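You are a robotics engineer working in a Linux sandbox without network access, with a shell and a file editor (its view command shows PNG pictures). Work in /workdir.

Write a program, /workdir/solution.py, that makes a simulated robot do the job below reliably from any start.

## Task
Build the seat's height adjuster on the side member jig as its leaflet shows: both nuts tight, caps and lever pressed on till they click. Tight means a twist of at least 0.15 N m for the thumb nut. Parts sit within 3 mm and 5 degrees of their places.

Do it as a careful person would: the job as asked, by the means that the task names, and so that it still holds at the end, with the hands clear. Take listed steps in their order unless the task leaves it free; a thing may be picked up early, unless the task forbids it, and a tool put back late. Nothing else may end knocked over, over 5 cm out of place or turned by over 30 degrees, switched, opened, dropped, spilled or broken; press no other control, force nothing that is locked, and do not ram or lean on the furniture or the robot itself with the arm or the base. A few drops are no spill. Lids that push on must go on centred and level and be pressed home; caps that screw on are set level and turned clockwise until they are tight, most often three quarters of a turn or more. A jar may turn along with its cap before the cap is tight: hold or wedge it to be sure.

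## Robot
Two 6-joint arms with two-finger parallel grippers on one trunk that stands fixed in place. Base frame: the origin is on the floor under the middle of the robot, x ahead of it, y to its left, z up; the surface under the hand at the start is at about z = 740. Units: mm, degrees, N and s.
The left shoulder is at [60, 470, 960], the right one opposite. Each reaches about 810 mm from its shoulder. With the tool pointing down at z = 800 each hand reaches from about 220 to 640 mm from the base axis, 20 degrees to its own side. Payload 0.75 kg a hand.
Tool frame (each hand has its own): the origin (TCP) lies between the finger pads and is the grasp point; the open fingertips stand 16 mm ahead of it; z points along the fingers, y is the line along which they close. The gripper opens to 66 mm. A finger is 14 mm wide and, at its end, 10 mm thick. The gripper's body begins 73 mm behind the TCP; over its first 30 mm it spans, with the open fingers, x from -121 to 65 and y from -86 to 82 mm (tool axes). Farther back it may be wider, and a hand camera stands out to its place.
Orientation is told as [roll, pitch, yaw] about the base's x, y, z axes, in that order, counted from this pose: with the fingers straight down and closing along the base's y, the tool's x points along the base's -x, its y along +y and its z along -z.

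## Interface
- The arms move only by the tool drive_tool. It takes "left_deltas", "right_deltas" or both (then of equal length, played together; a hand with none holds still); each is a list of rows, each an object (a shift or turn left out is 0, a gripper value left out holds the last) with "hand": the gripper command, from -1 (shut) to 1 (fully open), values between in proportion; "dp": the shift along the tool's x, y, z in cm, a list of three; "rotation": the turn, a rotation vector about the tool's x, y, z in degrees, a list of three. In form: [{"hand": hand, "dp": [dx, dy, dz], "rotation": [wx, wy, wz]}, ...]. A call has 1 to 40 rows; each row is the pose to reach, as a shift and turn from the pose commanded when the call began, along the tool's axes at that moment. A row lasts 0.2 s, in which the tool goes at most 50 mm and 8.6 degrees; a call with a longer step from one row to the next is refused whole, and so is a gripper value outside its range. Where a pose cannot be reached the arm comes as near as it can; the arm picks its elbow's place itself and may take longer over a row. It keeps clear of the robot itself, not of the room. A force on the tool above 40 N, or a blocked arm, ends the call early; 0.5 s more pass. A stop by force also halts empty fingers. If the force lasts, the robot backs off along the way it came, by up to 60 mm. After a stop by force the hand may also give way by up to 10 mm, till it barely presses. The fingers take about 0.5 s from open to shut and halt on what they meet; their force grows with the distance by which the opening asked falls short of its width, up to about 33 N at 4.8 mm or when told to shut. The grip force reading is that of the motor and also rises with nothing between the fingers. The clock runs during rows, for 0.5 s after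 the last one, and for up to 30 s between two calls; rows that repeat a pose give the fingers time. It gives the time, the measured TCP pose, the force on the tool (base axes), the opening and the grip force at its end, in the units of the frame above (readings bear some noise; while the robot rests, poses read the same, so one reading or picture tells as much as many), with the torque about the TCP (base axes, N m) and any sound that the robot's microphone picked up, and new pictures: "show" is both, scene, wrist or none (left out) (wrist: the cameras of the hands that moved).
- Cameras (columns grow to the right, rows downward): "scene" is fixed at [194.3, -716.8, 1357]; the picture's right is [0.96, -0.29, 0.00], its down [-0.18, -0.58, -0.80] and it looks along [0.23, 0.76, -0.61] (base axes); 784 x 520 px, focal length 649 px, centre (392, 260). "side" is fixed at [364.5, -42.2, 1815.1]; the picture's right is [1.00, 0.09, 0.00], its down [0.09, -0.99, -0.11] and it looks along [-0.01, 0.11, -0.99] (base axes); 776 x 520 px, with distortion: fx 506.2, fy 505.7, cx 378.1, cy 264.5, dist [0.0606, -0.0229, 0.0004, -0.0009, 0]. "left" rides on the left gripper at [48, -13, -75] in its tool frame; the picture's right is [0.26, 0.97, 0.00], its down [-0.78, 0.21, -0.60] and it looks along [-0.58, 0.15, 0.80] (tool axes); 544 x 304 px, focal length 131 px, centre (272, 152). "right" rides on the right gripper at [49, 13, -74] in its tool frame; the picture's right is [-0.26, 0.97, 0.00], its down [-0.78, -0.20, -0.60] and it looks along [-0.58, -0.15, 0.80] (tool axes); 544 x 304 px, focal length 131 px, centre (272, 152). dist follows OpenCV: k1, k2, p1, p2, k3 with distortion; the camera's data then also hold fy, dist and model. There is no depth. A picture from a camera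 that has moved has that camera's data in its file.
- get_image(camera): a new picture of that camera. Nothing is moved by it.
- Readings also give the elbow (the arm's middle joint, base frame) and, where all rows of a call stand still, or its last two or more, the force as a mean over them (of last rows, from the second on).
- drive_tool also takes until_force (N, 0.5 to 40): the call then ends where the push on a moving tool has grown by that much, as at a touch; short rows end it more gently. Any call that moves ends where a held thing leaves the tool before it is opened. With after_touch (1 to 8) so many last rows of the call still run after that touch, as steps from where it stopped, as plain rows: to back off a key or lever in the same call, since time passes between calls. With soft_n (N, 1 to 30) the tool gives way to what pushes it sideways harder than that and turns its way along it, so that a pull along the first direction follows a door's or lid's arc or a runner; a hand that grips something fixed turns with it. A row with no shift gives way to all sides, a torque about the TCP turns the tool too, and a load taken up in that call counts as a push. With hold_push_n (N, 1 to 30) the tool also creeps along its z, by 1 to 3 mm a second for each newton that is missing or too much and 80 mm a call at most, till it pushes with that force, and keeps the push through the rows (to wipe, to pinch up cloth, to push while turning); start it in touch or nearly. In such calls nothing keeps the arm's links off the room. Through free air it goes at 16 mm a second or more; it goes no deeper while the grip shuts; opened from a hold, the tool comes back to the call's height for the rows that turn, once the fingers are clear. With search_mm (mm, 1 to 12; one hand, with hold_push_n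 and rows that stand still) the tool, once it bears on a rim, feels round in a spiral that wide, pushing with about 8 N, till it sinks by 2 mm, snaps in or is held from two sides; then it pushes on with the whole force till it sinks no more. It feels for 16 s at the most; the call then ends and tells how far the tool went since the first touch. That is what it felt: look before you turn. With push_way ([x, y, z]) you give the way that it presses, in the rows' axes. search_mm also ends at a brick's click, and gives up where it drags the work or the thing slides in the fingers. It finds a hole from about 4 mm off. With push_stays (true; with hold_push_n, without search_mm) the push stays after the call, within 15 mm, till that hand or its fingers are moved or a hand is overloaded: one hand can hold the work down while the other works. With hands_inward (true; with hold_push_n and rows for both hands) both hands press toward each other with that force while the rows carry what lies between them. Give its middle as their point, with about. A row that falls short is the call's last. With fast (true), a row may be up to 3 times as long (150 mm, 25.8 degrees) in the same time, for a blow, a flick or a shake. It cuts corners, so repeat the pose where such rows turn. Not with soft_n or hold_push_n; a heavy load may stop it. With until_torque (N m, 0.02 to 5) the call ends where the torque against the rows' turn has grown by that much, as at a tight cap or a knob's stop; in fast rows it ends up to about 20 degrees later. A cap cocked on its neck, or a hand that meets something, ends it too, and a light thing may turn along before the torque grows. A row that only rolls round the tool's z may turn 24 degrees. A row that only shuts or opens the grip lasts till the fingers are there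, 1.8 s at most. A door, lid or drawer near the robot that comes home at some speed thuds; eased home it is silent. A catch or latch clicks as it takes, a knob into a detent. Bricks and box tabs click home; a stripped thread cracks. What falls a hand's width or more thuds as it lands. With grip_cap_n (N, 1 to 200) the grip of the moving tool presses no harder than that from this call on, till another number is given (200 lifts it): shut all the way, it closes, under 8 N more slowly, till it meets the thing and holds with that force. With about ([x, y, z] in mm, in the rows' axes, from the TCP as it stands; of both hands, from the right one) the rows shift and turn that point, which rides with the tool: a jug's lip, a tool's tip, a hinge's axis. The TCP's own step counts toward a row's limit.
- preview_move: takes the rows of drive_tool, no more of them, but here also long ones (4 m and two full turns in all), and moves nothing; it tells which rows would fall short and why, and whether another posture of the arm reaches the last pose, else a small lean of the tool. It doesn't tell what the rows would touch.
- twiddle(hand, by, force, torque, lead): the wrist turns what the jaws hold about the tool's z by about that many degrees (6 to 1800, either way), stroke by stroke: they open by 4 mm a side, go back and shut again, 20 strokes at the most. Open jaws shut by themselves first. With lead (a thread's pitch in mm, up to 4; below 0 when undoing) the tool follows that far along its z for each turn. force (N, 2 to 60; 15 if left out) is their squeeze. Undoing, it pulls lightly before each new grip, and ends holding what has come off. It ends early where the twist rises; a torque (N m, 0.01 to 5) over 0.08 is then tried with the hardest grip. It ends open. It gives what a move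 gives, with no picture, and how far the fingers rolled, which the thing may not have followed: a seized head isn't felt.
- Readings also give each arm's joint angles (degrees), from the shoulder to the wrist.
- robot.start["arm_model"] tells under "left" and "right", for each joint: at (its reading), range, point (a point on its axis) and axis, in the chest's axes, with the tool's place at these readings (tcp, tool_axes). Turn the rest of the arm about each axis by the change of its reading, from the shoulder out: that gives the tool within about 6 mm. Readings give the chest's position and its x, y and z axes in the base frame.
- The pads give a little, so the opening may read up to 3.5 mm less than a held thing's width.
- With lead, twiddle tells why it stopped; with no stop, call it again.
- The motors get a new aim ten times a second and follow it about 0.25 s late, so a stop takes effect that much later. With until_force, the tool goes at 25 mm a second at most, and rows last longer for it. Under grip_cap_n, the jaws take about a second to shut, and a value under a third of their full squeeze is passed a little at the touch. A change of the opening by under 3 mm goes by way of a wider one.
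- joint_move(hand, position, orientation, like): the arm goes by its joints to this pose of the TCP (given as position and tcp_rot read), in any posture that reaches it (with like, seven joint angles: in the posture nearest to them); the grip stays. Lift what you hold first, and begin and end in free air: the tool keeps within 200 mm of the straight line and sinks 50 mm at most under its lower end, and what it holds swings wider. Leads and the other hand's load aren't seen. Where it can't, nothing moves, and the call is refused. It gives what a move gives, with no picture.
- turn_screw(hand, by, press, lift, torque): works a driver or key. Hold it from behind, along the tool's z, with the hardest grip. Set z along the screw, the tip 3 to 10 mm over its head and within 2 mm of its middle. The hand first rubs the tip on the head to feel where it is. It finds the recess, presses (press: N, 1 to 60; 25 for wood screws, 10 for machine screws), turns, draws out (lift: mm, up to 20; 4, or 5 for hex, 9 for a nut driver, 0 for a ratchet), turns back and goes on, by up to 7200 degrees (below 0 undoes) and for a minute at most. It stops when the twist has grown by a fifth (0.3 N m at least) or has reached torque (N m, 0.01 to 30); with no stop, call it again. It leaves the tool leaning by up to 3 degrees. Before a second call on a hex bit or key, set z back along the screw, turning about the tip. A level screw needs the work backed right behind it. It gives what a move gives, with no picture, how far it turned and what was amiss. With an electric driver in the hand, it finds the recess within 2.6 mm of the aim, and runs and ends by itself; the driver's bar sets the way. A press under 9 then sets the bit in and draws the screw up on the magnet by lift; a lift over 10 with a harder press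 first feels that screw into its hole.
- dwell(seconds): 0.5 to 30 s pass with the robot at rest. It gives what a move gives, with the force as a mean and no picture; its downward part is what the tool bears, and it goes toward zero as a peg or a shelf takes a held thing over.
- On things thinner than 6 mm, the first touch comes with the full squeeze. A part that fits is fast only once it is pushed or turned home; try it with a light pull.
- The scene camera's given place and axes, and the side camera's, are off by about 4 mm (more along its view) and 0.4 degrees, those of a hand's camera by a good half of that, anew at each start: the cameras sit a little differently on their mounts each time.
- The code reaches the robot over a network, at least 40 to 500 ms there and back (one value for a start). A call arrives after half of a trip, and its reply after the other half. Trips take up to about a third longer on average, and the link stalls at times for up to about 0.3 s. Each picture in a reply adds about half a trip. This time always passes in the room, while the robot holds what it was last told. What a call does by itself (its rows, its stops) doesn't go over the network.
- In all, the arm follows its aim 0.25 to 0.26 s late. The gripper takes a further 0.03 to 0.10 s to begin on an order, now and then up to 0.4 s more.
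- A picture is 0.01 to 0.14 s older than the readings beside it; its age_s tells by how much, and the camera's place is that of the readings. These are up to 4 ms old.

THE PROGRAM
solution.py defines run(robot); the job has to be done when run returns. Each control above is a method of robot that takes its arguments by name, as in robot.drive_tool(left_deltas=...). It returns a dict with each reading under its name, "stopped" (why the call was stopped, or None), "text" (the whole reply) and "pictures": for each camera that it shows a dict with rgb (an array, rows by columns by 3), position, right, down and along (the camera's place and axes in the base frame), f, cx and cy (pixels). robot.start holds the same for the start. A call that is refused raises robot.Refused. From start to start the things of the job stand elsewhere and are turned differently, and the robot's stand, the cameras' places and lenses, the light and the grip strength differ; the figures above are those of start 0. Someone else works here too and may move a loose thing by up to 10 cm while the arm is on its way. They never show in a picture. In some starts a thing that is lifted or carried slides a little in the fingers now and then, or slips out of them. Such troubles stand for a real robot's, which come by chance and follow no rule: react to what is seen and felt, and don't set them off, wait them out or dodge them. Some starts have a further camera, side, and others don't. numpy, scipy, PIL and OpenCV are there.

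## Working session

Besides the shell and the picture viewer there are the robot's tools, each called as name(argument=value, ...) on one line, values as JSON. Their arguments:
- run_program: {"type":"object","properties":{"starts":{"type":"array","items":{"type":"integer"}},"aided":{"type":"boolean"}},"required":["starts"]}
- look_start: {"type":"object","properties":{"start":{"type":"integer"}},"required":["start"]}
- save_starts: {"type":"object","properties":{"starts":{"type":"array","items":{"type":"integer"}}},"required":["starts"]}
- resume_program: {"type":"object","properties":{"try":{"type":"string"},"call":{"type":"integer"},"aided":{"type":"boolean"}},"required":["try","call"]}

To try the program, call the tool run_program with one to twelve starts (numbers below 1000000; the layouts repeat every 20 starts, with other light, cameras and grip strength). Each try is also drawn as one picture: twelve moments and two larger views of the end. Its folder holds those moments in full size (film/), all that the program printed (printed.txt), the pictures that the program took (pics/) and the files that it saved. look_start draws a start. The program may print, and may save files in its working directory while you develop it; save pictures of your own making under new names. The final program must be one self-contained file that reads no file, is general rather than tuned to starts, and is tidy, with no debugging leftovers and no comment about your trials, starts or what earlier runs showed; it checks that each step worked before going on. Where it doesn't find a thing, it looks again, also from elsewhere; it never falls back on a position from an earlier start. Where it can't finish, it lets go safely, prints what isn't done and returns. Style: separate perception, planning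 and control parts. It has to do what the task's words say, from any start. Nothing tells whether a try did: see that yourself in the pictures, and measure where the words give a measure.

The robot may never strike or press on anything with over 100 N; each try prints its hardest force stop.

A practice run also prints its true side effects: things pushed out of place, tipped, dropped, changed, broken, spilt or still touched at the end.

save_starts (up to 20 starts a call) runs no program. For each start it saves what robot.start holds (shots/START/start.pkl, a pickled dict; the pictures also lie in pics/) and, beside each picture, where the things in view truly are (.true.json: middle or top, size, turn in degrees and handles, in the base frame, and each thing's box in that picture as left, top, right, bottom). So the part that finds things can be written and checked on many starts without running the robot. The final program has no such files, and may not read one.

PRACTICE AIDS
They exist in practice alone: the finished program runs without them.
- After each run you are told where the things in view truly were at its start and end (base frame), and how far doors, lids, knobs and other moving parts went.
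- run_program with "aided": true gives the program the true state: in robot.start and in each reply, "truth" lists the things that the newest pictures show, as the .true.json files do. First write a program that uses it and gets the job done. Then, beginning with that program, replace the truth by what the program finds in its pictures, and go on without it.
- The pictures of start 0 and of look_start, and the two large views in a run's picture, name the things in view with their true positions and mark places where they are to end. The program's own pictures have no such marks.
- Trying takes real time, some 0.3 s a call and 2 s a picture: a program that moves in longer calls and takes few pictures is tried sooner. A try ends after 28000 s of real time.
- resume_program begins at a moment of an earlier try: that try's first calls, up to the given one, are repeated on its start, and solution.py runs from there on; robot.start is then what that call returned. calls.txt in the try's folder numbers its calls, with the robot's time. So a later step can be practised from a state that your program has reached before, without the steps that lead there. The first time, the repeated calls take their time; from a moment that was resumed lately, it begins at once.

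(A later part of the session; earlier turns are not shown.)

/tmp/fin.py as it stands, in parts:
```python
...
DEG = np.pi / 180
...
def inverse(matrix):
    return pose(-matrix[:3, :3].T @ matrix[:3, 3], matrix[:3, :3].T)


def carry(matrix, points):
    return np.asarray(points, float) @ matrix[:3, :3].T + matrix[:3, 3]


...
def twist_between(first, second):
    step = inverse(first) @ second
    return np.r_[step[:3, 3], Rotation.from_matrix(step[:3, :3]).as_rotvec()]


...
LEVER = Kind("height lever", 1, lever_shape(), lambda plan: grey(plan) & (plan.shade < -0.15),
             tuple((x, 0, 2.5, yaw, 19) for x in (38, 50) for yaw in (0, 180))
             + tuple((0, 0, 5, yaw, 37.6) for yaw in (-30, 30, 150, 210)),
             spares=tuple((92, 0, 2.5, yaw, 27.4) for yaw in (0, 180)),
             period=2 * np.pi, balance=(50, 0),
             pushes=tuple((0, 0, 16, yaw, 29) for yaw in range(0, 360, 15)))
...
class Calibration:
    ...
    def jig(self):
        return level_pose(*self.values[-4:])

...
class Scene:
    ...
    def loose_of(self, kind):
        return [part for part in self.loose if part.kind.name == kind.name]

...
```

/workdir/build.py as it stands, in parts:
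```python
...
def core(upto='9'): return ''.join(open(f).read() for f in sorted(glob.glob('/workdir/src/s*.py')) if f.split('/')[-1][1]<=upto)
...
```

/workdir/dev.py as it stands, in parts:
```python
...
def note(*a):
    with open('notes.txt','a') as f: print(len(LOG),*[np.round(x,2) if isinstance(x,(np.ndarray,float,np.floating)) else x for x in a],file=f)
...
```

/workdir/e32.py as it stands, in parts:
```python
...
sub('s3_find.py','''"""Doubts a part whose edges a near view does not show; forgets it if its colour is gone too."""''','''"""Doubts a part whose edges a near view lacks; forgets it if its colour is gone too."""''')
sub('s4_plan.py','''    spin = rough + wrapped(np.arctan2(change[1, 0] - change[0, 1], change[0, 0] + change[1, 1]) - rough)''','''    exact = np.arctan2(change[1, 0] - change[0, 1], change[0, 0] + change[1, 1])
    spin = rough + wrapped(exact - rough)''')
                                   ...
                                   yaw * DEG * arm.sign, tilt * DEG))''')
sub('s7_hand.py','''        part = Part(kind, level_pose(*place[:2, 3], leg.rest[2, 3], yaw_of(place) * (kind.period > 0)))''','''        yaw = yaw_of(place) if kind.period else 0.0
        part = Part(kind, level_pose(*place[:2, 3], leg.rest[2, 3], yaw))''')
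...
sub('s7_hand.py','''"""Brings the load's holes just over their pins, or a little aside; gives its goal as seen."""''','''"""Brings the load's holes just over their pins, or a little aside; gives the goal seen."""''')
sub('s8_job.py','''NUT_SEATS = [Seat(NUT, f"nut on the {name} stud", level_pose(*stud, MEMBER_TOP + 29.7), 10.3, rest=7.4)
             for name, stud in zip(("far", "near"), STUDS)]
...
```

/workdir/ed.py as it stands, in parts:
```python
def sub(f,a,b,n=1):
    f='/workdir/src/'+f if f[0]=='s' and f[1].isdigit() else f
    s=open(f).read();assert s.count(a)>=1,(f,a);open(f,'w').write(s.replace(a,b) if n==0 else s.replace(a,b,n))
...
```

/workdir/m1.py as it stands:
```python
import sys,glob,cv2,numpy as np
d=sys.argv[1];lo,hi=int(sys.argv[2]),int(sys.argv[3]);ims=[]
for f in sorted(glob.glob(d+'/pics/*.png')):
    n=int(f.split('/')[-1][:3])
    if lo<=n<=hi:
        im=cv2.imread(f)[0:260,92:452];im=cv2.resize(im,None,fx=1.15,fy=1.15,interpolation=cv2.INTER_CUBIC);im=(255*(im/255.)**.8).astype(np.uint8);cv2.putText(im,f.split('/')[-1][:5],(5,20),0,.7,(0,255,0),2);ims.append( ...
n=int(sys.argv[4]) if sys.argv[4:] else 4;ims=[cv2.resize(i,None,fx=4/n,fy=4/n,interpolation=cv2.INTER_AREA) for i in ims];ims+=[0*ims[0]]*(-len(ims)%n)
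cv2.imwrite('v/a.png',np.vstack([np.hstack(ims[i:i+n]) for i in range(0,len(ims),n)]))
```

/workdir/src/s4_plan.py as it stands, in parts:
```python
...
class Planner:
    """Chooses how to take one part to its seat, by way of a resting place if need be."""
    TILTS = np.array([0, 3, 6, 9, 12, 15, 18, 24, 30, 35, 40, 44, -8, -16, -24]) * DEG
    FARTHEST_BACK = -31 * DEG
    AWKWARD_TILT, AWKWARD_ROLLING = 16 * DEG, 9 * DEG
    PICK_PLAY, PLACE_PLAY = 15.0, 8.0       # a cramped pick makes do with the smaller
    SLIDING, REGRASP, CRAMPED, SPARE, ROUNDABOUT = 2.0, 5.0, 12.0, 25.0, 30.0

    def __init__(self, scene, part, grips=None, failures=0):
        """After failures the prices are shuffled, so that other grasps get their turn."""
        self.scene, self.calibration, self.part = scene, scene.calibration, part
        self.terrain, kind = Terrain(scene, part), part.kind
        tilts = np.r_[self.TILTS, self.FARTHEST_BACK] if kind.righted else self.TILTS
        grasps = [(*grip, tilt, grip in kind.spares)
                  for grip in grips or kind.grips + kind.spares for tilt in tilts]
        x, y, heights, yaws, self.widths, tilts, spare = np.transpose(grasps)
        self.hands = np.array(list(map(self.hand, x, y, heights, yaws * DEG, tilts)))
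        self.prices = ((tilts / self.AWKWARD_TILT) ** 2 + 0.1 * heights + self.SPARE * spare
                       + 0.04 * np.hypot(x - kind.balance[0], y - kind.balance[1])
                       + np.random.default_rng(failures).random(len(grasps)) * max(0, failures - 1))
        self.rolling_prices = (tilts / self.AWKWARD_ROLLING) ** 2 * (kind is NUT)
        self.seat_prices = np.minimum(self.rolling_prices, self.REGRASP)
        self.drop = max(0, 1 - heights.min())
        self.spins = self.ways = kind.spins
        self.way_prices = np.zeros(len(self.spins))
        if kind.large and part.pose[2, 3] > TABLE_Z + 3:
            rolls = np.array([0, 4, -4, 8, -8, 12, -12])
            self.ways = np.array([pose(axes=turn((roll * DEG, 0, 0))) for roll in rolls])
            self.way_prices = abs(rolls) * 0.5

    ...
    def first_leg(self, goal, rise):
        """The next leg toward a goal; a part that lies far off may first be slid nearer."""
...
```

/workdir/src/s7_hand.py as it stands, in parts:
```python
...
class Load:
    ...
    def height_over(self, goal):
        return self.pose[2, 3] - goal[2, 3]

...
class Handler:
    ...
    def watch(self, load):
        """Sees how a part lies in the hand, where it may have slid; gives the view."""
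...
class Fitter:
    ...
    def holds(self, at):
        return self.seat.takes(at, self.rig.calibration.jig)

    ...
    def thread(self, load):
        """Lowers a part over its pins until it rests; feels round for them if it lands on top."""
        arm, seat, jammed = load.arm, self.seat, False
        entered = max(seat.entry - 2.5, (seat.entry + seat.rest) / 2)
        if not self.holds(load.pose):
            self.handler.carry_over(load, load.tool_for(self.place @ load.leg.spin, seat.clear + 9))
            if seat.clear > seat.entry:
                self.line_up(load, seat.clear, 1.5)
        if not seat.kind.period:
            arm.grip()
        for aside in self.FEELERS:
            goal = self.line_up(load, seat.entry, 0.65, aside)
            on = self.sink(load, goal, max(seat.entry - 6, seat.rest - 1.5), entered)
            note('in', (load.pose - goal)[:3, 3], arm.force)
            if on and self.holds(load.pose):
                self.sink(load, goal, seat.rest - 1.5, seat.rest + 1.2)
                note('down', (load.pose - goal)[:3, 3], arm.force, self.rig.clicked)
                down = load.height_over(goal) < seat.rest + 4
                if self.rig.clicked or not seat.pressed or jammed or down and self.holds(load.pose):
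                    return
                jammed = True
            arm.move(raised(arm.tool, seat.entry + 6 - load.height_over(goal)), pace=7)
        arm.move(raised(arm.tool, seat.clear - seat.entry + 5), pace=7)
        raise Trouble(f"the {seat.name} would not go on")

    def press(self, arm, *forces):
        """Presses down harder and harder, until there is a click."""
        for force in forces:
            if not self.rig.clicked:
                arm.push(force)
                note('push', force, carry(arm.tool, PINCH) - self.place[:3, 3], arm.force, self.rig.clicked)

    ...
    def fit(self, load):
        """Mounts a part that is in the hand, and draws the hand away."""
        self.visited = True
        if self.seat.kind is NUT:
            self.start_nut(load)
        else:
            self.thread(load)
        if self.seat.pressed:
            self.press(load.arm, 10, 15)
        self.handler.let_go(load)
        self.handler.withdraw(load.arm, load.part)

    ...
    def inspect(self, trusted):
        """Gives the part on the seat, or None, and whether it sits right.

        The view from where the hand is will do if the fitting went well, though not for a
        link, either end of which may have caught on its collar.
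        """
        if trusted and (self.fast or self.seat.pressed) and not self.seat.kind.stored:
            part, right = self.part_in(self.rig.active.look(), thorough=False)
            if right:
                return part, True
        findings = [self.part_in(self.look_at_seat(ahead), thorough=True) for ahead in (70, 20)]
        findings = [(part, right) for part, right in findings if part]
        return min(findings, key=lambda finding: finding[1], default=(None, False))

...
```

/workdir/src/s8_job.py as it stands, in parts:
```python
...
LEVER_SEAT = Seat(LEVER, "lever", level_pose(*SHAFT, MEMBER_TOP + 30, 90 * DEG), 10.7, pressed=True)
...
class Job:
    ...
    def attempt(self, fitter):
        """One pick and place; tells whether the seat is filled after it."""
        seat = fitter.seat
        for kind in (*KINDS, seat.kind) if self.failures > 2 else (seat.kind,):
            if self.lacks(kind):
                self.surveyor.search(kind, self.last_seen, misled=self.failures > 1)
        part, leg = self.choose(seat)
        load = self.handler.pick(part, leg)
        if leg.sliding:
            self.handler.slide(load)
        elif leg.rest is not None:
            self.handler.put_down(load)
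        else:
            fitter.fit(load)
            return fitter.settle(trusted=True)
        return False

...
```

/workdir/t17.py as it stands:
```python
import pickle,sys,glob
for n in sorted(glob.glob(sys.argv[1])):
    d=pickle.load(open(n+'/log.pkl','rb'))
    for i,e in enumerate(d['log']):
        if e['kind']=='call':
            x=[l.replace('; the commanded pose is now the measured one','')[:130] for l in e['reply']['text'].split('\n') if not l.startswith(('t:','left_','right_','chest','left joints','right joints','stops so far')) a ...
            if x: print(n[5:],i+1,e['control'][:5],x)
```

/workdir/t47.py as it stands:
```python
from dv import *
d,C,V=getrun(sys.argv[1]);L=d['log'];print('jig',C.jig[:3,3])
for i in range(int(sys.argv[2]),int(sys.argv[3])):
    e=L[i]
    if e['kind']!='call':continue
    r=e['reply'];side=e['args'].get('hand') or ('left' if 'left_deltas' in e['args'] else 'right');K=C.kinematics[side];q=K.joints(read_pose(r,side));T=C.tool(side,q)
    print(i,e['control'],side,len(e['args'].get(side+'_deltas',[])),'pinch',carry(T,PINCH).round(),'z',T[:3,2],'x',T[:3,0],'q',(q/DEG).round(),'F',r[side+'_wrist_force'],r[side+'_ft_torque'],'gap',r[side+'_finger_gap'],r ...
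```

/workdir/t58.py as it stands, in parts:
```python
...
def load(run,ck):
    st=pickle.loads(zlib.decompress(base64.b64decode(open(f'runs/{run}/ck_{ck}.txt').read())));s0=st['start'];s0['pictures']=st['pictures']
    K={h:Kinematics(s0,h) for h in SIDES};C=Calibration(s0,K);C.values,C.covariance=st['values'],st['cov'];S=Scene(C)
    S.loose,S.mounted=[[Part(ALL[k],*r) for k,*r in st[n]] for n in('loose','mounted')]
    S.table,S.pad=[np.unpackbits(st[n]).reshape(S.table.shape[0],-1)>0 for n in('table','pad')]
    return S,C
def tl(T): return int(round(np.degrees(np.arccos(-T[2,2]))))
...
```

View /workdir/v/b.png

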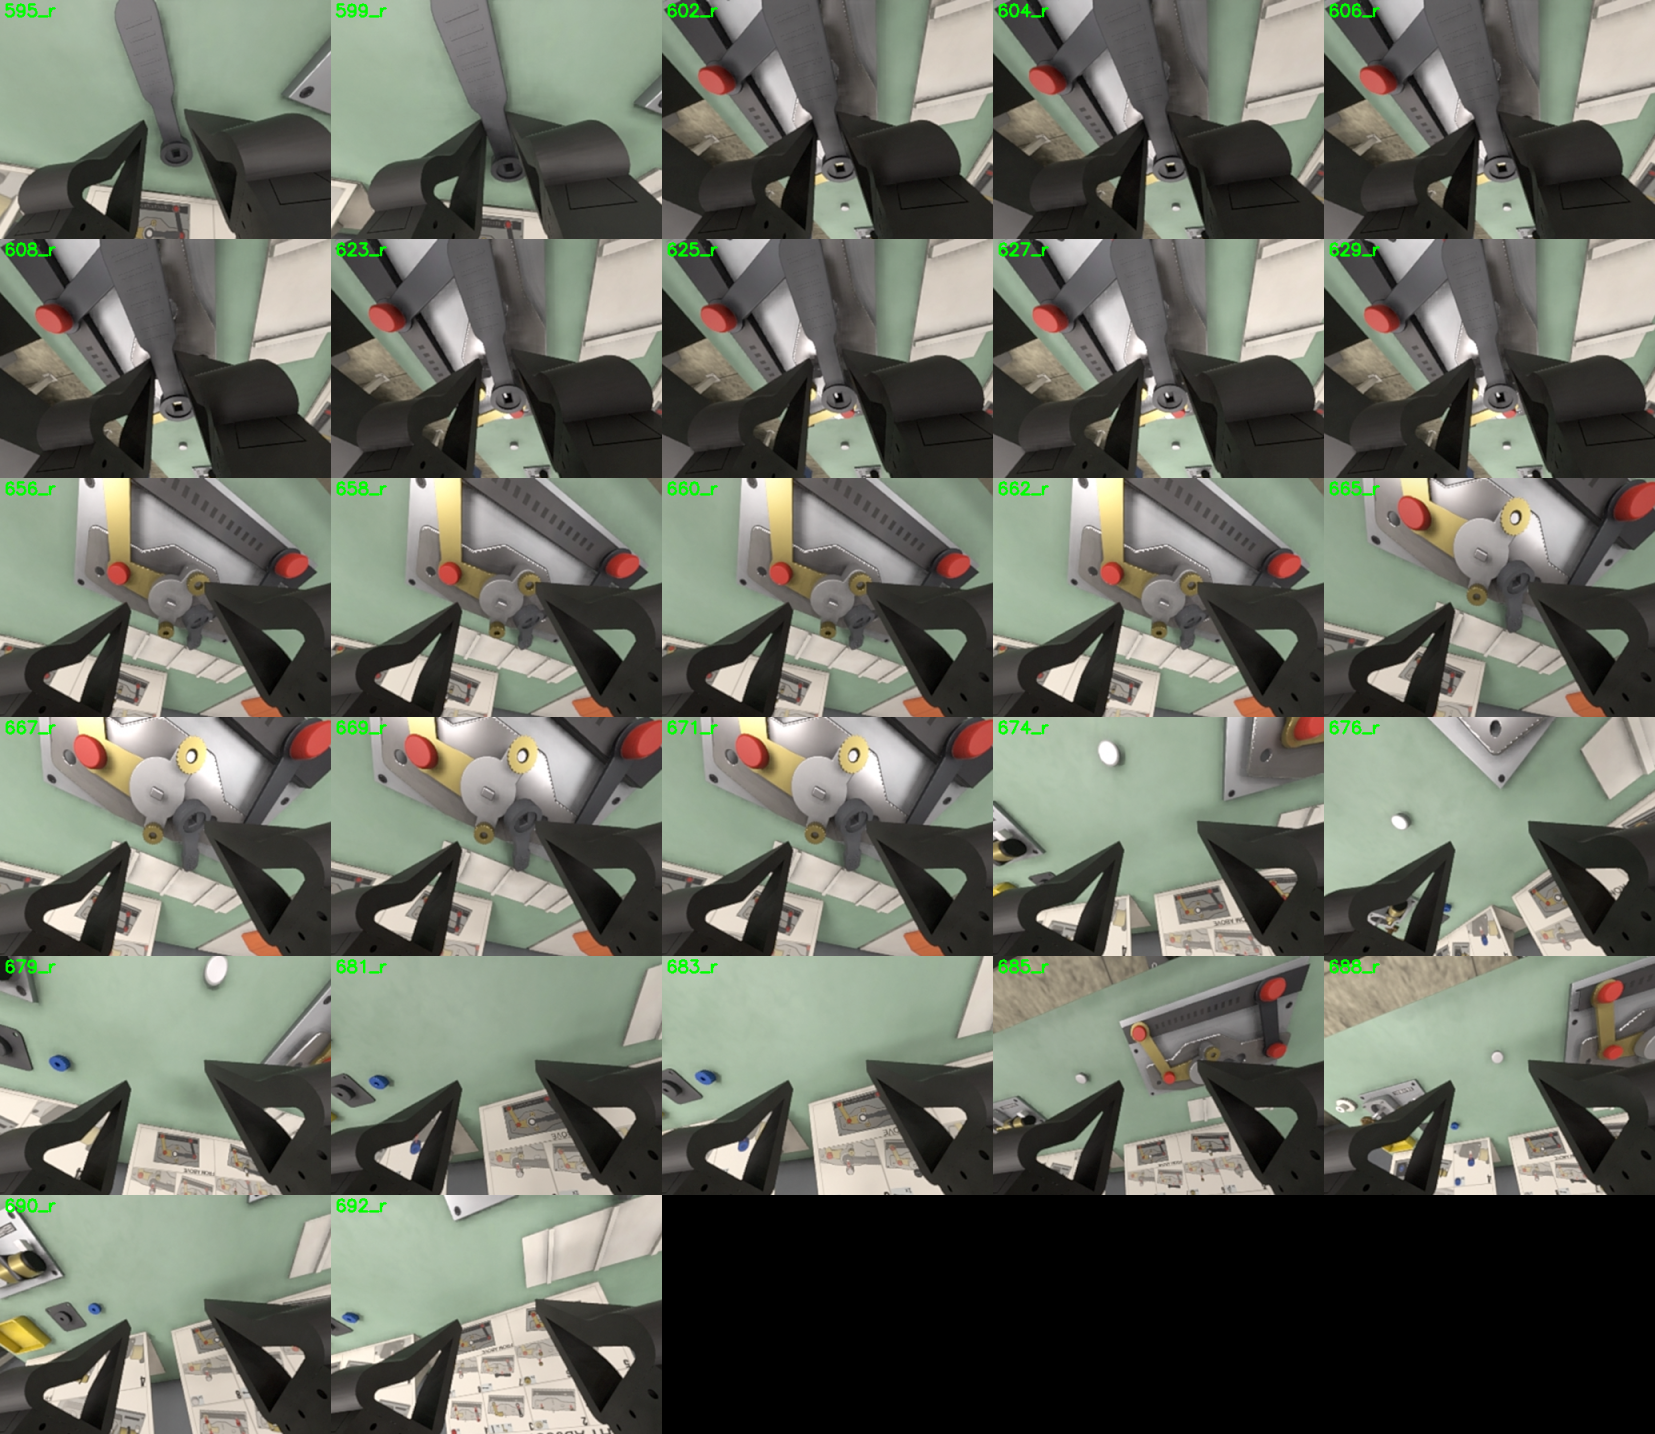

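View /workdir/v/a.png

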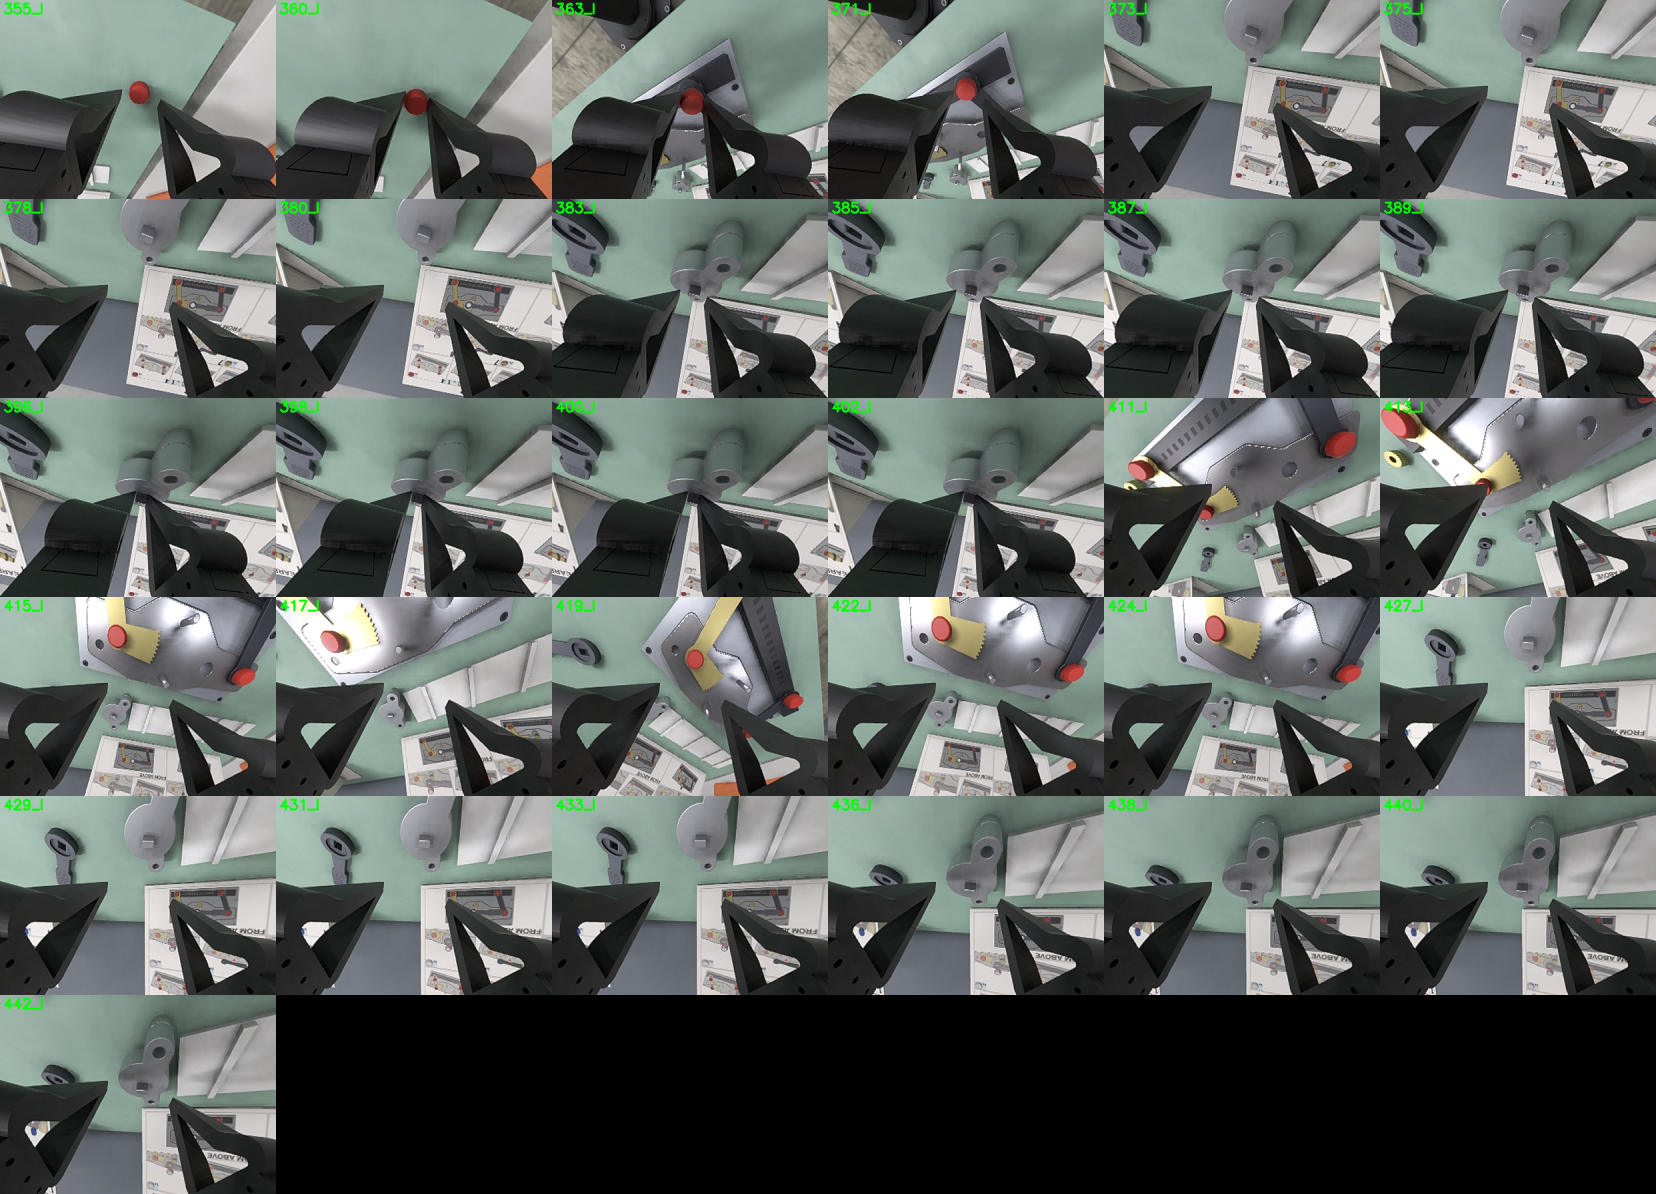

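```bash
cd /workdir && python3 t17.py 'runs/04[0-5]*' 2>/dev/null | grep -i "force on" | cut -c1-200; python3 t17.py 'runs/039*' | grep -i "force on" | cut -c1-200; cat t58.py
```

```text
040_start407 59 drive ['stopped in row 8 (left hand): the force on the tool passed its limit at 40 N (the readings are from after the stop)']
041_start514 450 drive ['stopped in row 11 (left hand): the force on the tool passed its limit at 64 N (the readings are from after the stop)']
041_start527 278 drive ['stopped in row 8 (left hand): the force on the tool passed its limit at 40 N (the readings are from after the stop)']
044_start514 81 drive ['stopped in row 1 (left hand): the force on the tool passed its limit at 40 N (the readings are from after the stop)']
039_start507 287 drive ['stopped in row 7 (left hand): the force on the tool passed its limit at 40 N (the readings are from after the stop)']
039_start507 288 drive ['stopped in row 9 (left hand): the force on the tool passed its limit at 40 N (the readings are from after the stop)']
039_start507 318 drive ['stopped in row 6 (left hand): the force on the tool passed its limit at 40 N (the readings are from after the stop)']
039_start508 293 drive ['stopped in row 7 (right hand): the force on the tool passed its limit at 40 N (the readings are from after the stop)']
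from dv import *
import base64,zlib
ALL=KINDS+(LYING_NUT,UPTURNED_NUT,HEELED_NUT,LYING_CAP,UPTURNED_CAP,UPTURNED_BUSH)
def load(run,ck):
    st=pickle.loads(zlib.decompress(base64.b64decode(open(f'runs/{run}/ck_{ck}.txt').read())));s0=st['start'];s0['pictures']=st['pictures']
    K={h:Kinematics(s0,h) for h in SIDES};C=Calibration(s0,K);C.values,C.covariance=st['values'],st['cov'];S=Scene(C)
    S.loose,S.mounted=[[Part(ALL[k],*r) for k,*r in st[n]] for n in('loose','mounted')]
    S.table,S.pad=[np.unpackbits(st[n]).reshape(S.table.shape[0],-1)>0 for n in('table','pad')]
    return S,C
def tl(T): return int(round(np.degrees(np.arccos(-T[2,2]))))
def show(T,marks=()):
    im=cv2.applyColorMap((T.heights*4).clip(0,255).astype(np.uint8),cv2.COLORMAP_JET);im=cv2.resize(im,None,fx=3,fy=3,interpolation=cv2.INTER_NEAREST)
    for p in marks: cv2.circle(im,tuple((((p[:2]-T.scene.places[0,0])/2+.5)*3).astype(int).tolist()),1,(255,255,255),-1)
    return im[::-1]
if __name__=='__main__':
    S,C=load(sys.argv[1],2);p=S.loose_of(TOOTHED_LINK)[0];P=Planner(S,p);goal=C.jig@LINK_SEATS[0].pose
    print(C.values[:6]/DEG,C.values[14:20]/DEG,p.pose[:3,3],C.jig[:3,3])
    for sl in(np.eye(4),)+p.kind.slides:
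        r=p.pose@sl;T=Planner(S,p,p.kind.tugs)
        print(P.terrain.leaves_room(p.kind.shape,r),'tug',T.level_leg(p.pose,r,15).cost,'free',T.costs('left',r,T.spins,15).min(),'bar',P.costs('left',r,P.ways,15,15).min(),'free',P.costs('left',r,P.ways,15).min(),'lift',P.lifting(r,goal,22.7).cost)
    cv2.imwrite('v/a.png',show(P.terrain,carry(p.pose,p.kind.shape.points))[400:1200])
```

```bash
cd /workdir && python3 t47.py 041_start514 444 453 | cut -c1-260; python3 t47.py 041_start527 274 281 | cut -c1-260; python3 t47.py 039_start508 289 296 | cut -c1-260;  python3 t47.py 039_start507 284 290 | cut -c1-260; awk '$1>=430 && $1<=455' runs/041_start514/notes.txt | grep -v drift | cut -c1-160
```

```text
jig [420.5   11.85 740.07]
444 drive_tool left 1 pinch [488.   5. 809.] z [ 0.21 -0.21 -0.96] x [-0.67  0.68 -0.29] q [-48.  66.  38.   1.  59.   1.] F [2.5, -2.0, 6.3] [0.13, 0.21, 0.04] gap 20.2 None None
445 drive_tool left 3 pinch [488.   5. 809.] z [ 0.21 -0.21 -0.96] x [-0.67  0.68 -0.29] q [-48.  66.  38.   1.  59.   1.] F [0.3, -1.6, 12.8] [0.26, 0.34, 0.01] gap 20.2 None None
446 drive_tool left 7 pinch [488.   4. 805.] z [ 0.2  -0.2  -0.96] x [ 0.94 -0.22  0.25] q [-48.  66.  38.   1.  59. 149.] F [0.0, -1.0, 7.0] [0.34, 0.08, 0.06] gap 21.8 None None
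447 joint_move left 0 pinch [488.   4. 805.] z [ 0.2  -0.2  -0.96] x [ 0.94 -0.23  0.25] q [-48.  66.  38.   1.  59. 150.] F [11.0, -12.9, -0.3] [0.41, -0.06, 0.02] gap 21.5 None None
448 drive_tool left 1 pinch [488.   6. 802.] z [ 0.21 -0.2  -0.96] x [ 0.95 -0.21  0.25] q [-48.  66.  39.   1.  58. 149.] F [5.2, -4.9, -3.0] [-0.16, -0.05, 0.01] gap 29.4 None None
449 drive_tool left 14 pinch [479.  31. 796.] z [ 0.15 -0.12 -0.98] x [-0.93  0.31 -0.18] q [-47.  65.  41.   2.  63. -25.] F [-3.7, 3.5, 4.4] [-0.06, 0.29, 0.05] gap 29.3 stopped in row 11 (left hand): the force on the tool passed  None
450 drive_tool left 1 pinch [481.  35. 795.] z [ 0.15 -0.11 -0.98] x [-0.93  0.33 -0.18] q [-47.  65.  40.   2.  64. -24.] F [-10.5, 12.7, 2.4] [-0.16, -0.13, -0.18] gap 37.8 None None
451 drive_tool left 6 pinch [479.  32. 827.] z [ 0.15 -0.12 -0.98] x [-0.93  0.33 -0.18] q [-47.  63.  39.   2.  67. -24.] F [-2.3, 3.0, -5.6] [-0.16, -0.19, 0.01] gap 38.7 None None
452 joint_move left 0 pinch [479.  34. 832.] z [ 0.15 -0.11 -0.98] x [-0.93  0.33 -0.18] q [-47.  63.  38.   2.  68. -24.] F [-2.3, 2.0, -5.7] [-0.21, -0.09, 0.0] gap 38.7 None None
jig [418.03 111.76 739.93]
274 dwell right 0 pinch [ 347. -481.  937.] z [ 0.01  0.   -1.  ] x [-1.   -0.   -0.01] q [ -2.   1. 110.   1.  67.  -7.] F [-0.3, -0.6, 0.8] [0.04, 0.0, 0.04] gap 66.2 None None
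275 dwell right 0 pinch [ 347. -481.  937.] z [ 0.01  0.   -1.  ] x [-1.   -0.   -0.01] q [ -2.   1. 110.   1.  67.  -7.] F [-0.5, 0.1, -0.9] [-0.02, 0.03, 0.0] gap 66.2 None None
277 drive_tool left 40 pinch [605.  15. 759.] z [ 0.44 -0.41 -0.8 ] x [-0.58  0.55 -0.6 ] q [-38.  76.  33.  -7.  33.   9.] F [-8.1, 7.1, -0.1] [-0.06, -0.1, -0.01] gap 53.2 stopped in row 8 (left hand): the force on the tool passed i None
278 drive_tool left 38 pinch [ 459. -105.  760.] z [ 0.47 -0.42 -0.77] x [-0.57  0.52 -0.63] q [-57.  73.  41.  18.  29. -29.] F [-8.7, 15.4, 3.2] [0.25, 0.21, 0.08] gap 53.2 None None
279 joint_move left 0 pinch [ 460. -105.  760.] z [ 0.47 -0.42 -0.77] x [-0.57  0.52 -0.63] q [-57.  73.  40.  18.  29. -29.] F [0.4, 1.2, -0.5] [0.19, 0.25, 0.08] gap 53.2 None None
280 dwell right 0 pinch [ 347. -481.  937.] z [ 0.01  0.   -1.  ] x [-1.   -0.   -0.01] q [ -2.   1. 110.   1.  67.  -7.] F [0.5, -0.4, 0.5] [0.03, 0.01, 0.01] gap 66.2 None None
jig [377.06  54.12 740.06]
289 joint_move right 0 pinch [575. -62. 759.] z [ 0.4   0.1  -0.91] x [-0.89 -0.19 -0.41] q [ 42.  73.  35. -11.  51.  40.] F [-13.1, -11.4, 1.6] [0.15, -0.09, 0.0] gap 66.0 None None
290 drive_tool right 1 pinch [576. -62. 759.] z [ 0.4   0.1  -0.91] x [-0.89 -0.19 -0.41] q [ 42.  73.  35. -11.  51.  40.] F [-5.8, -4.1, 3.6] [0.23, 0.16, 0.05] gap 53.2 None None
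292 drive_tool right 19 pinch [564. -66. 764.] z [ 0.37  0.06 -0.93] x [-0.91 -0.2  -0.38] q [ 42.  72.  36. -11.  54.  40.] F [-13.4, -12.5, -1.4] [0.2, -0.16, 0.05] gap 53.2 stopped in row 7 (right hand): the force on the tool passed  None
293 drive_tool right 9 pinch [551. -93. 759.] z [ 0.38  0.09 -0.92] x [-0.89 -0.24 -0.39] q [ 41.  64.  53. -11.  44.  38.] F [-2.3, -0.7, 4.2] [-0.08, 0.48, -0.04] gap 53.2 None None
294 joint_move right 0 pinch [551. -93. 759.] z [ 0.38  0.1  -0.92] x [-0.89 -0.24 -0.39] q [ 41.  64.  53. -11.  43.  39.] F [8.9, 7.5, 3.0] [0.01, 0.48, 0.05] gap 53.2 None None
jig [418.29 111.89 739.91]
284 dwell right 0 pinch [ 348. -480.  936.] z [ 0.01  0.   -1.  ] x [-1.    0.   -0.01] q [ -2.   2. 110.   1.  67.  -6.] F [0.1, -0.4, 0.2] [0.02, -0.01, 0.0] gap 65.9 None None
286 drive_tool left 35 pinch [605.  16. 761.] z [ 0.44 -0.41 -0.8 ] x [-0.57  0.55 -0.6 ] q [-38.  76.  34.  -7.  33.  10.] F [-5.6, 5.9, -0.4] [0.08, 0.15, -0.06] gap 53.0 stopped in row 7 (left hand): the force on the tool passed i None
287 drive_tool left 19 pinch [552. -15. 761.] z [ 0.42 -0.38 -0.82] x [-0.6   0.56 -0.57] q [-44.  72.  41.   0.  32.  -2.] F [-12.9, 12.9, -0.5] [-0.16, -0.19, 0.01] gap 53.0 stopped in row 9 (left hand): the force on the tool passed i None
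288 drive_tool left 1 pinch [554. -16. 764.] z [ 0.42 -0.39 -0.82] x [-0.6   0.56 -0.57] q [-44.  72.  40.  -0.  32.  -2.] F [-11.4, 10.4, 2.2] [-0.21, -0.11, 0.0] gap 61.9 None None
289 drive_tool left 9 pinch [553. -15. 824.] z [ 0.42 -0.38 -0.82] x [-0.6   0.57 -0.57] q [-44.  66.  39.  -1.  39.  -1.] F [-1.6, 1.2, -5.9] [-0.14, -0.22, -0.01] gap 61.9 None None
430    review thumb nut 0.4 0.73
430   track 429 thumb nut False 0.39 0.8 [ 1.18  0.1  -0.04] [-0.27 -0.03 -0.  ] z 53.7 gap 65.6
430 TROUBLE the thumb nut is not where it was 708.1
434    jig 396 0.95 [-0.11 -0.4   0.06]
434 SEATED nut on the far stud True 0.96 [ 0.65 -0.45  6.49] 0.99 714.8
436    jig 398 0.93 [ 0.28 -0.25  0.17]
436 SEATED nut on the far stud True 0.95 [ 0.29 -0.24  7.42] 0.44 716.5
436 nut on the far stud left cost 9.82 tilt 18.0 False [486.82   4.94 802.57] w 21.5 False 
438   track 437 thumb nut True 0.96 0.8 [0.39 0.08 0.4 ] [0.02 0.1  0.  ] z 62.97 gap 65.6
440   track 439 thumb nut True 0.93 0.81 [-0.27  0.33  0.28] [-0.04 -0.04  0.  ] z 63.25 gap 36.7
442    approach 0 [ 0.15 -0.5   0.42] 0.53
444   track 443 thumb nut True 0.93 0.56 [-0.11 -0.13  0.19] [ 0.14 -0.02 -0.  ] z 63.44 gap 20.7
446 span 569.77 level 0.61 slant 16.81 left 2004.8
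450 TROUBLE the left arm was stopped: stopped in row 11 (left hand): the force on the tool passed its limit at 64 N (the readings are from after the stop); the 
455    jig 399 0.93 [ 0.2  -0.3  -0.01]
455 SEATED nut on the far stud True 0.99 [-0.26  0.15  7.8 ] 0.36 744.5
```

```bash
cd /workdir && python3 m1.py runs/047_start541 718 779 5
```

```text
(no output)
```

View /workdir/v/a.png

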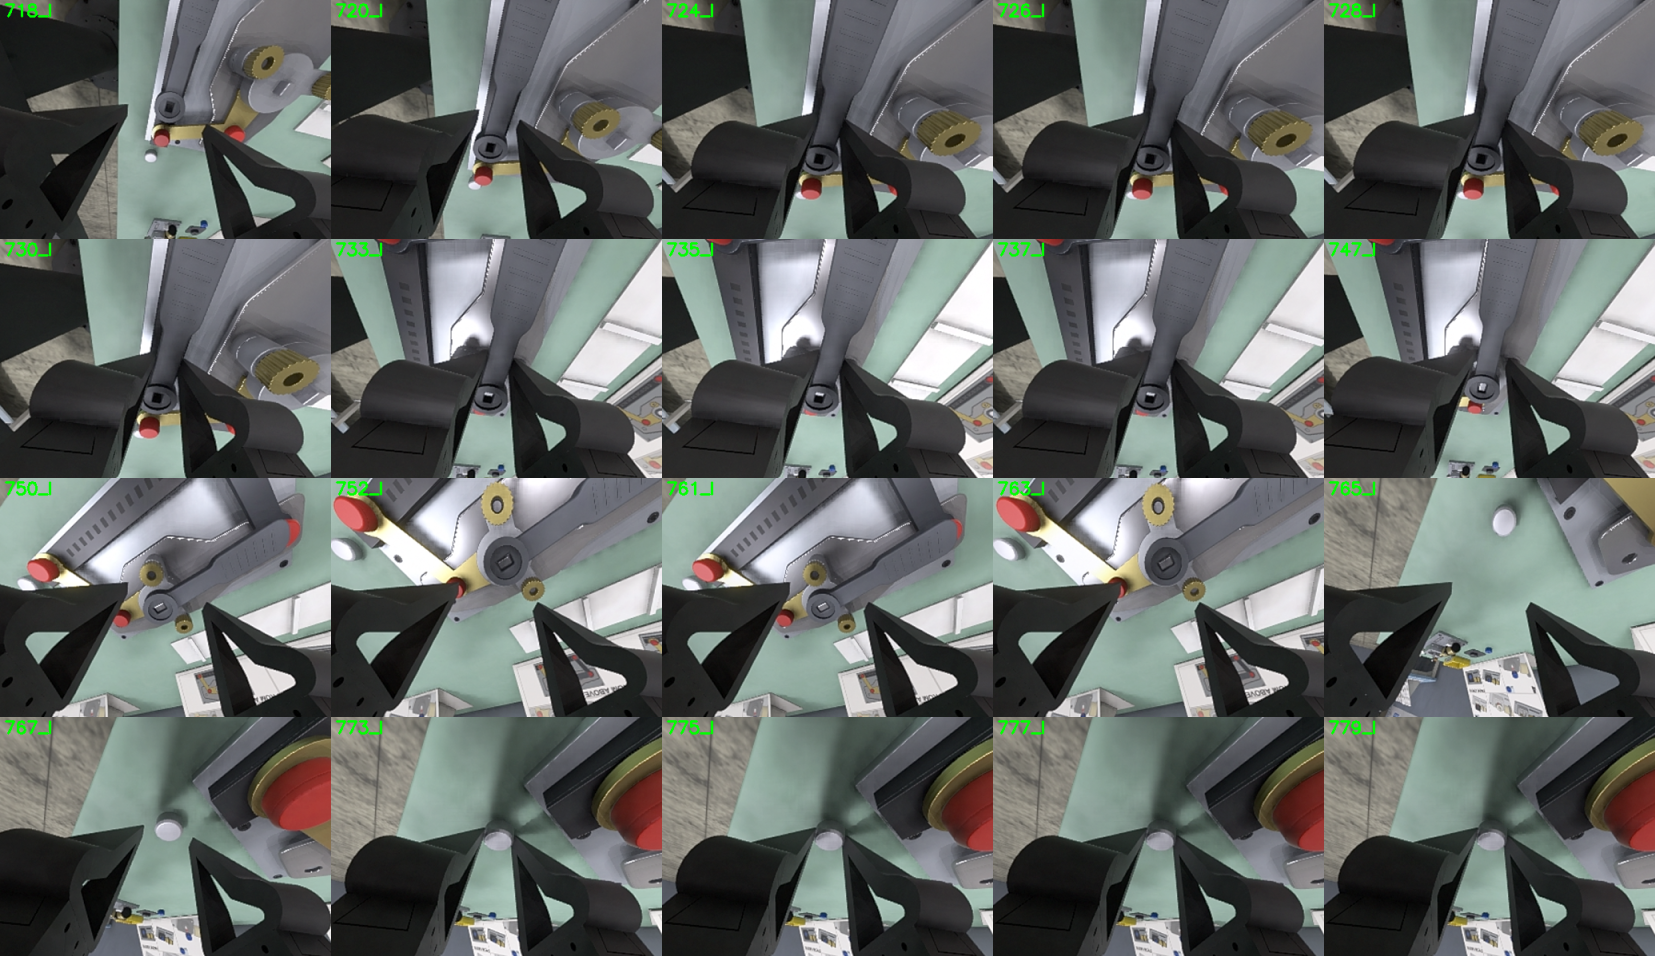

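```bash
cd /workdir && cp -r src src_047 && cat > e34.py <<'EOF'
from ed import *
sub('s4_plan.py','''        self.seat_prices = np.minimum(self.rolling_prices, self.REGRASP)
''','''        holes = np.array([carry(inverse(hand), kind.holes) for hand in self.hands])
        self.seat_prices = (np.minimum(self.rolling_prices, self.REGRASP)
                            + self.HOLE_BEHIND * (holes[..., 0].max(1) < -25))
''')
sub('s4_plan.py','''    SLIDING, REGRASP,''','''    HOLE_BEHIND = 8.0                       # the camera sees little of what is behind the fingers
    SLIDING, REGRASP,''')
sub('s7_hand.py','''                note('down', (load.pose - goal)[:3, 3], arm.force, self.rig.clicked)
                down = load.height_over(goal) < seat.rest + 4
                if self.rig.clicked or not seat.pressed or jammed or down and self.holds(load.pose):
                    return
''','''                note('down', (load.pose - goal)[:3, 3], arm.force, self.rig.clicked)
                if self.rig.clicked or not seat.pressed:
                    return
                if seat.kind.large:     # it tips in the fingers if its hub has stayed on top
                    self.handler.watch(load)
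                    note('watched', twist_between(goal, load.pose) / (1, 1, 1, DEG, DEG, DEG))
                height = load.height_over(goal)
                if height < seat.rest + 4 and self.holds(load.pose) or jammed and height < entered:
                    return
''')
sub('s7_hand.py','''        if self.seat.pressed:
            self.press(load.arm, 10, 15)
''','''        if self.seat.pressed and abs(load.held[0, 3]) < 25:     # pressed aside, it would jam
            self.press(load.arm, 10, 15)
''')
sub('s7_hand.py','''if trusted and (self.fast or self.seat.pressed) and not self.seat.kind.stored:''','''if trusted and self.fast and not self.seat.kind.stored:''')
sub('s8_job.py','''        else:
            fitter.fit(load)
''','''        else:
            self.last_seen = fitter.place[:3, 3]
            fitter.fit(load)
''')
EOF
python3 e34.py && python3 final.py /tmp/fin.py && python3 build.py dev.py x9.py && cat > t95.py <<'EOF'
from t58 import *
import core,glob,time;core.note=lambda *a:None
for price in (0,8):
  Planner.HOLE_BEHIND=price
  for run in sorted(glob.glob('runs/046*'))+sorted(glob.glob('runs/041_start5[12]*'))[-4:]+sorted(glob.glob('runs/039*'))[:8]:
    run=run[5:]
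    try: S,C=load(run,11)
    except Exception as e: continue
    p=S.loose_of(LEVER)
    if not p: continue
    p=p[0];out=[];t=time.time()
    for k in range(3):
        leg=Planner(S,p).first_leg(C.jig@LEVER_SEAT.pose,15.7)
        out.append('%s c%.1f t%d hub%d w%d %s'%(leg.side[0],leg.cost,tl(leg.placing),inverse(leg.placing)[0,3],leg.width,'' if leg.rest is None else leg.rest[:3,3].round()))
        if leg.rest is None: break
        p.pose=leg.rest
    print(price,run[-3:],int(run[-3:])%20,' -> '.join(out),'%.1f'%(time.time()-t))
EOF
python3 t95.py
```

```text
UNUSED run
2425 lines
0 528 8 r c5.9 t24 hub39 w19  0.5
0 529 9 r c0.7 t0 hub-49 w19  0.5
0 530 10 r c1.4 t12 hub51 w19  0.5
0 531 11 r c15.1 t16 hub48 w19 [ 354. -188.  740.] -> l c5.8 t30 hub-37 w19  4.7
0 532 12 r c0.8 t0 hub51 w19  0.4
0 533 13 r c9.1 t3 hub51 w19 [306.  -6. 766.] -> l c1.1 t8 hub-37 w19  4.5
0 534 14 r c10.9 t0 hub51 w19 [ 409. -264.  740.] -> r c15.9 t8 hub50 w19 [356. -58. 766.] -> l c2.8 t12 hub-45 w19  7.3
0 535 15 r c10.6 t0 hub-49 w19 [ 484. -231.  740.] -> r c11.4 t12 hub-45 w19 [ 438. -269.  740.] -> r c5.2 t24 hub-35 w19  7.6
0 536 16 r c5.1 t24 hub39 w19  0.4
0 537 17 r c0.7 t0 hub51 w19  0.4
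0 538 18 r c5.1 t24 hub39 w19  0.4
0 539 19 r c1.5 t8 hub-48 w19  0.4
0 522 2 r c6.0 t30 hub39 w19  4.7
0 523 3 r c2.5 t18 hub51 w19  0.4
0 524 4 r c0.7 t0 hub-49 w19  0.4
0 527 7 r c17.2 t30 hub7 w37 [353.  42. 766.] -> l c1.1 t8 hub-37 w19  4.9
0 500 0 r c12.8 t12 hub-45 w19 [ 498. -256.  740.] -> r c5.5 t24 hub-35 w19  5.3
0 501 1 r c10.6 t12 hub3 w37 [355.  44. 766.] -> l c1.1 t8 hub-37 w19  5.7
0 502 2 r c6.0 t30 hub39 w19  4.8
0 503 3 r c2.4 t18 hub51 w19  0.4
0 505 5 r c5.6 t24 hub-35 w19  0.4
0 506 6 r c7.5 t9 hub51 w19 [307.  -9. 766.] -> l c1.2 t8 hub-37 w19  5.0
0 507 7 r c17.9 t30 hub7 w37 [353.  42. 766.] -> l c1.7 t3 hub39 w19  5.1
8 528 8 r c5.9 t24 hub39 w19  0.4
8 529 9 r c1.2 t8 hub50 w19  0.4
8 530 10 r c1.4 t12 hub51 w19  0.4
8 531 11 r c15.7 t24 hub-40 w19 [353. 151. 766.] -> l c2.2 t0 hub51 w19  5.0
8 532 12 r c0.8 t0 hub51 w19  0.3
8 533 13 r c9.8 t3 hub51 w19 [306.  -6. 766.] -> l c1.8 t3 hub39 w19  4.5
8 534 14 r c11.0 t0 hub51 w19 [ 493. -242.  740.] -> r c11.9 t3 hub51 w19 [ 550. -235.  740.] -> r c5.5 t24 hub39 w19  6.8
8 535 15 r c11.0 t0 hub-49 w19 [ 523. -208.  740.] -> r c14.8 t12 hub3 w37 [ 507. -297.  740.] -> r c13.5 t0 hub1 w37 [ 457. -302.  740.] 9.6
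8 536 16 r c5.1 t24 hub39 w19  0.3
8 537 17 r c0.7 t0 hub51 w19  0.3
8 538 18 r c5.1 t24 hub39 w19  0.3
8 539 19 r c6.8 t0 hub-49 w19 [ 507. -282.  740.] -> r c3.7 t15 hub40 w19  3.4
8 522 2 r c6.0 t30 hub39 w19  4.9
8 523 3 r c2.5 t18 hub51 w19  0.4
8 524 4 r c1.2 t8 hub50 w19  0.4
8 527 7 r c17.8 t30 hub7 w37 [353.  42. 766.] -> l c1.7 t3 hub39 w19  4.9
8 500 0 r c13.0 t15 hub-44 w19 [301. 100. 766.] -> l c2.3 t0 hub51 w19  5.0
8 501 1 r c11.2 t12 hub3 w37 [355.  44. 766.] -> l c1.7 t3 hub39 w19  5.9
8 502 2 r c6.0 t30 hub39 w19  4.8
8 503 3 r c2.4 t18 hub51 w19  0.4
8 505 5 r c5.6 t24 hub39 w19  0.4
8 506 6 r c8.3 t9 hub51 w19 [307.  -9. 766.] -> l c2.0 t6 hub39 w19  5.0
8 507 7 r c17.9 t30 hub7 w37 [353.  42. 766.] -> l c1.7 t3 hub39 w19  4.5
```

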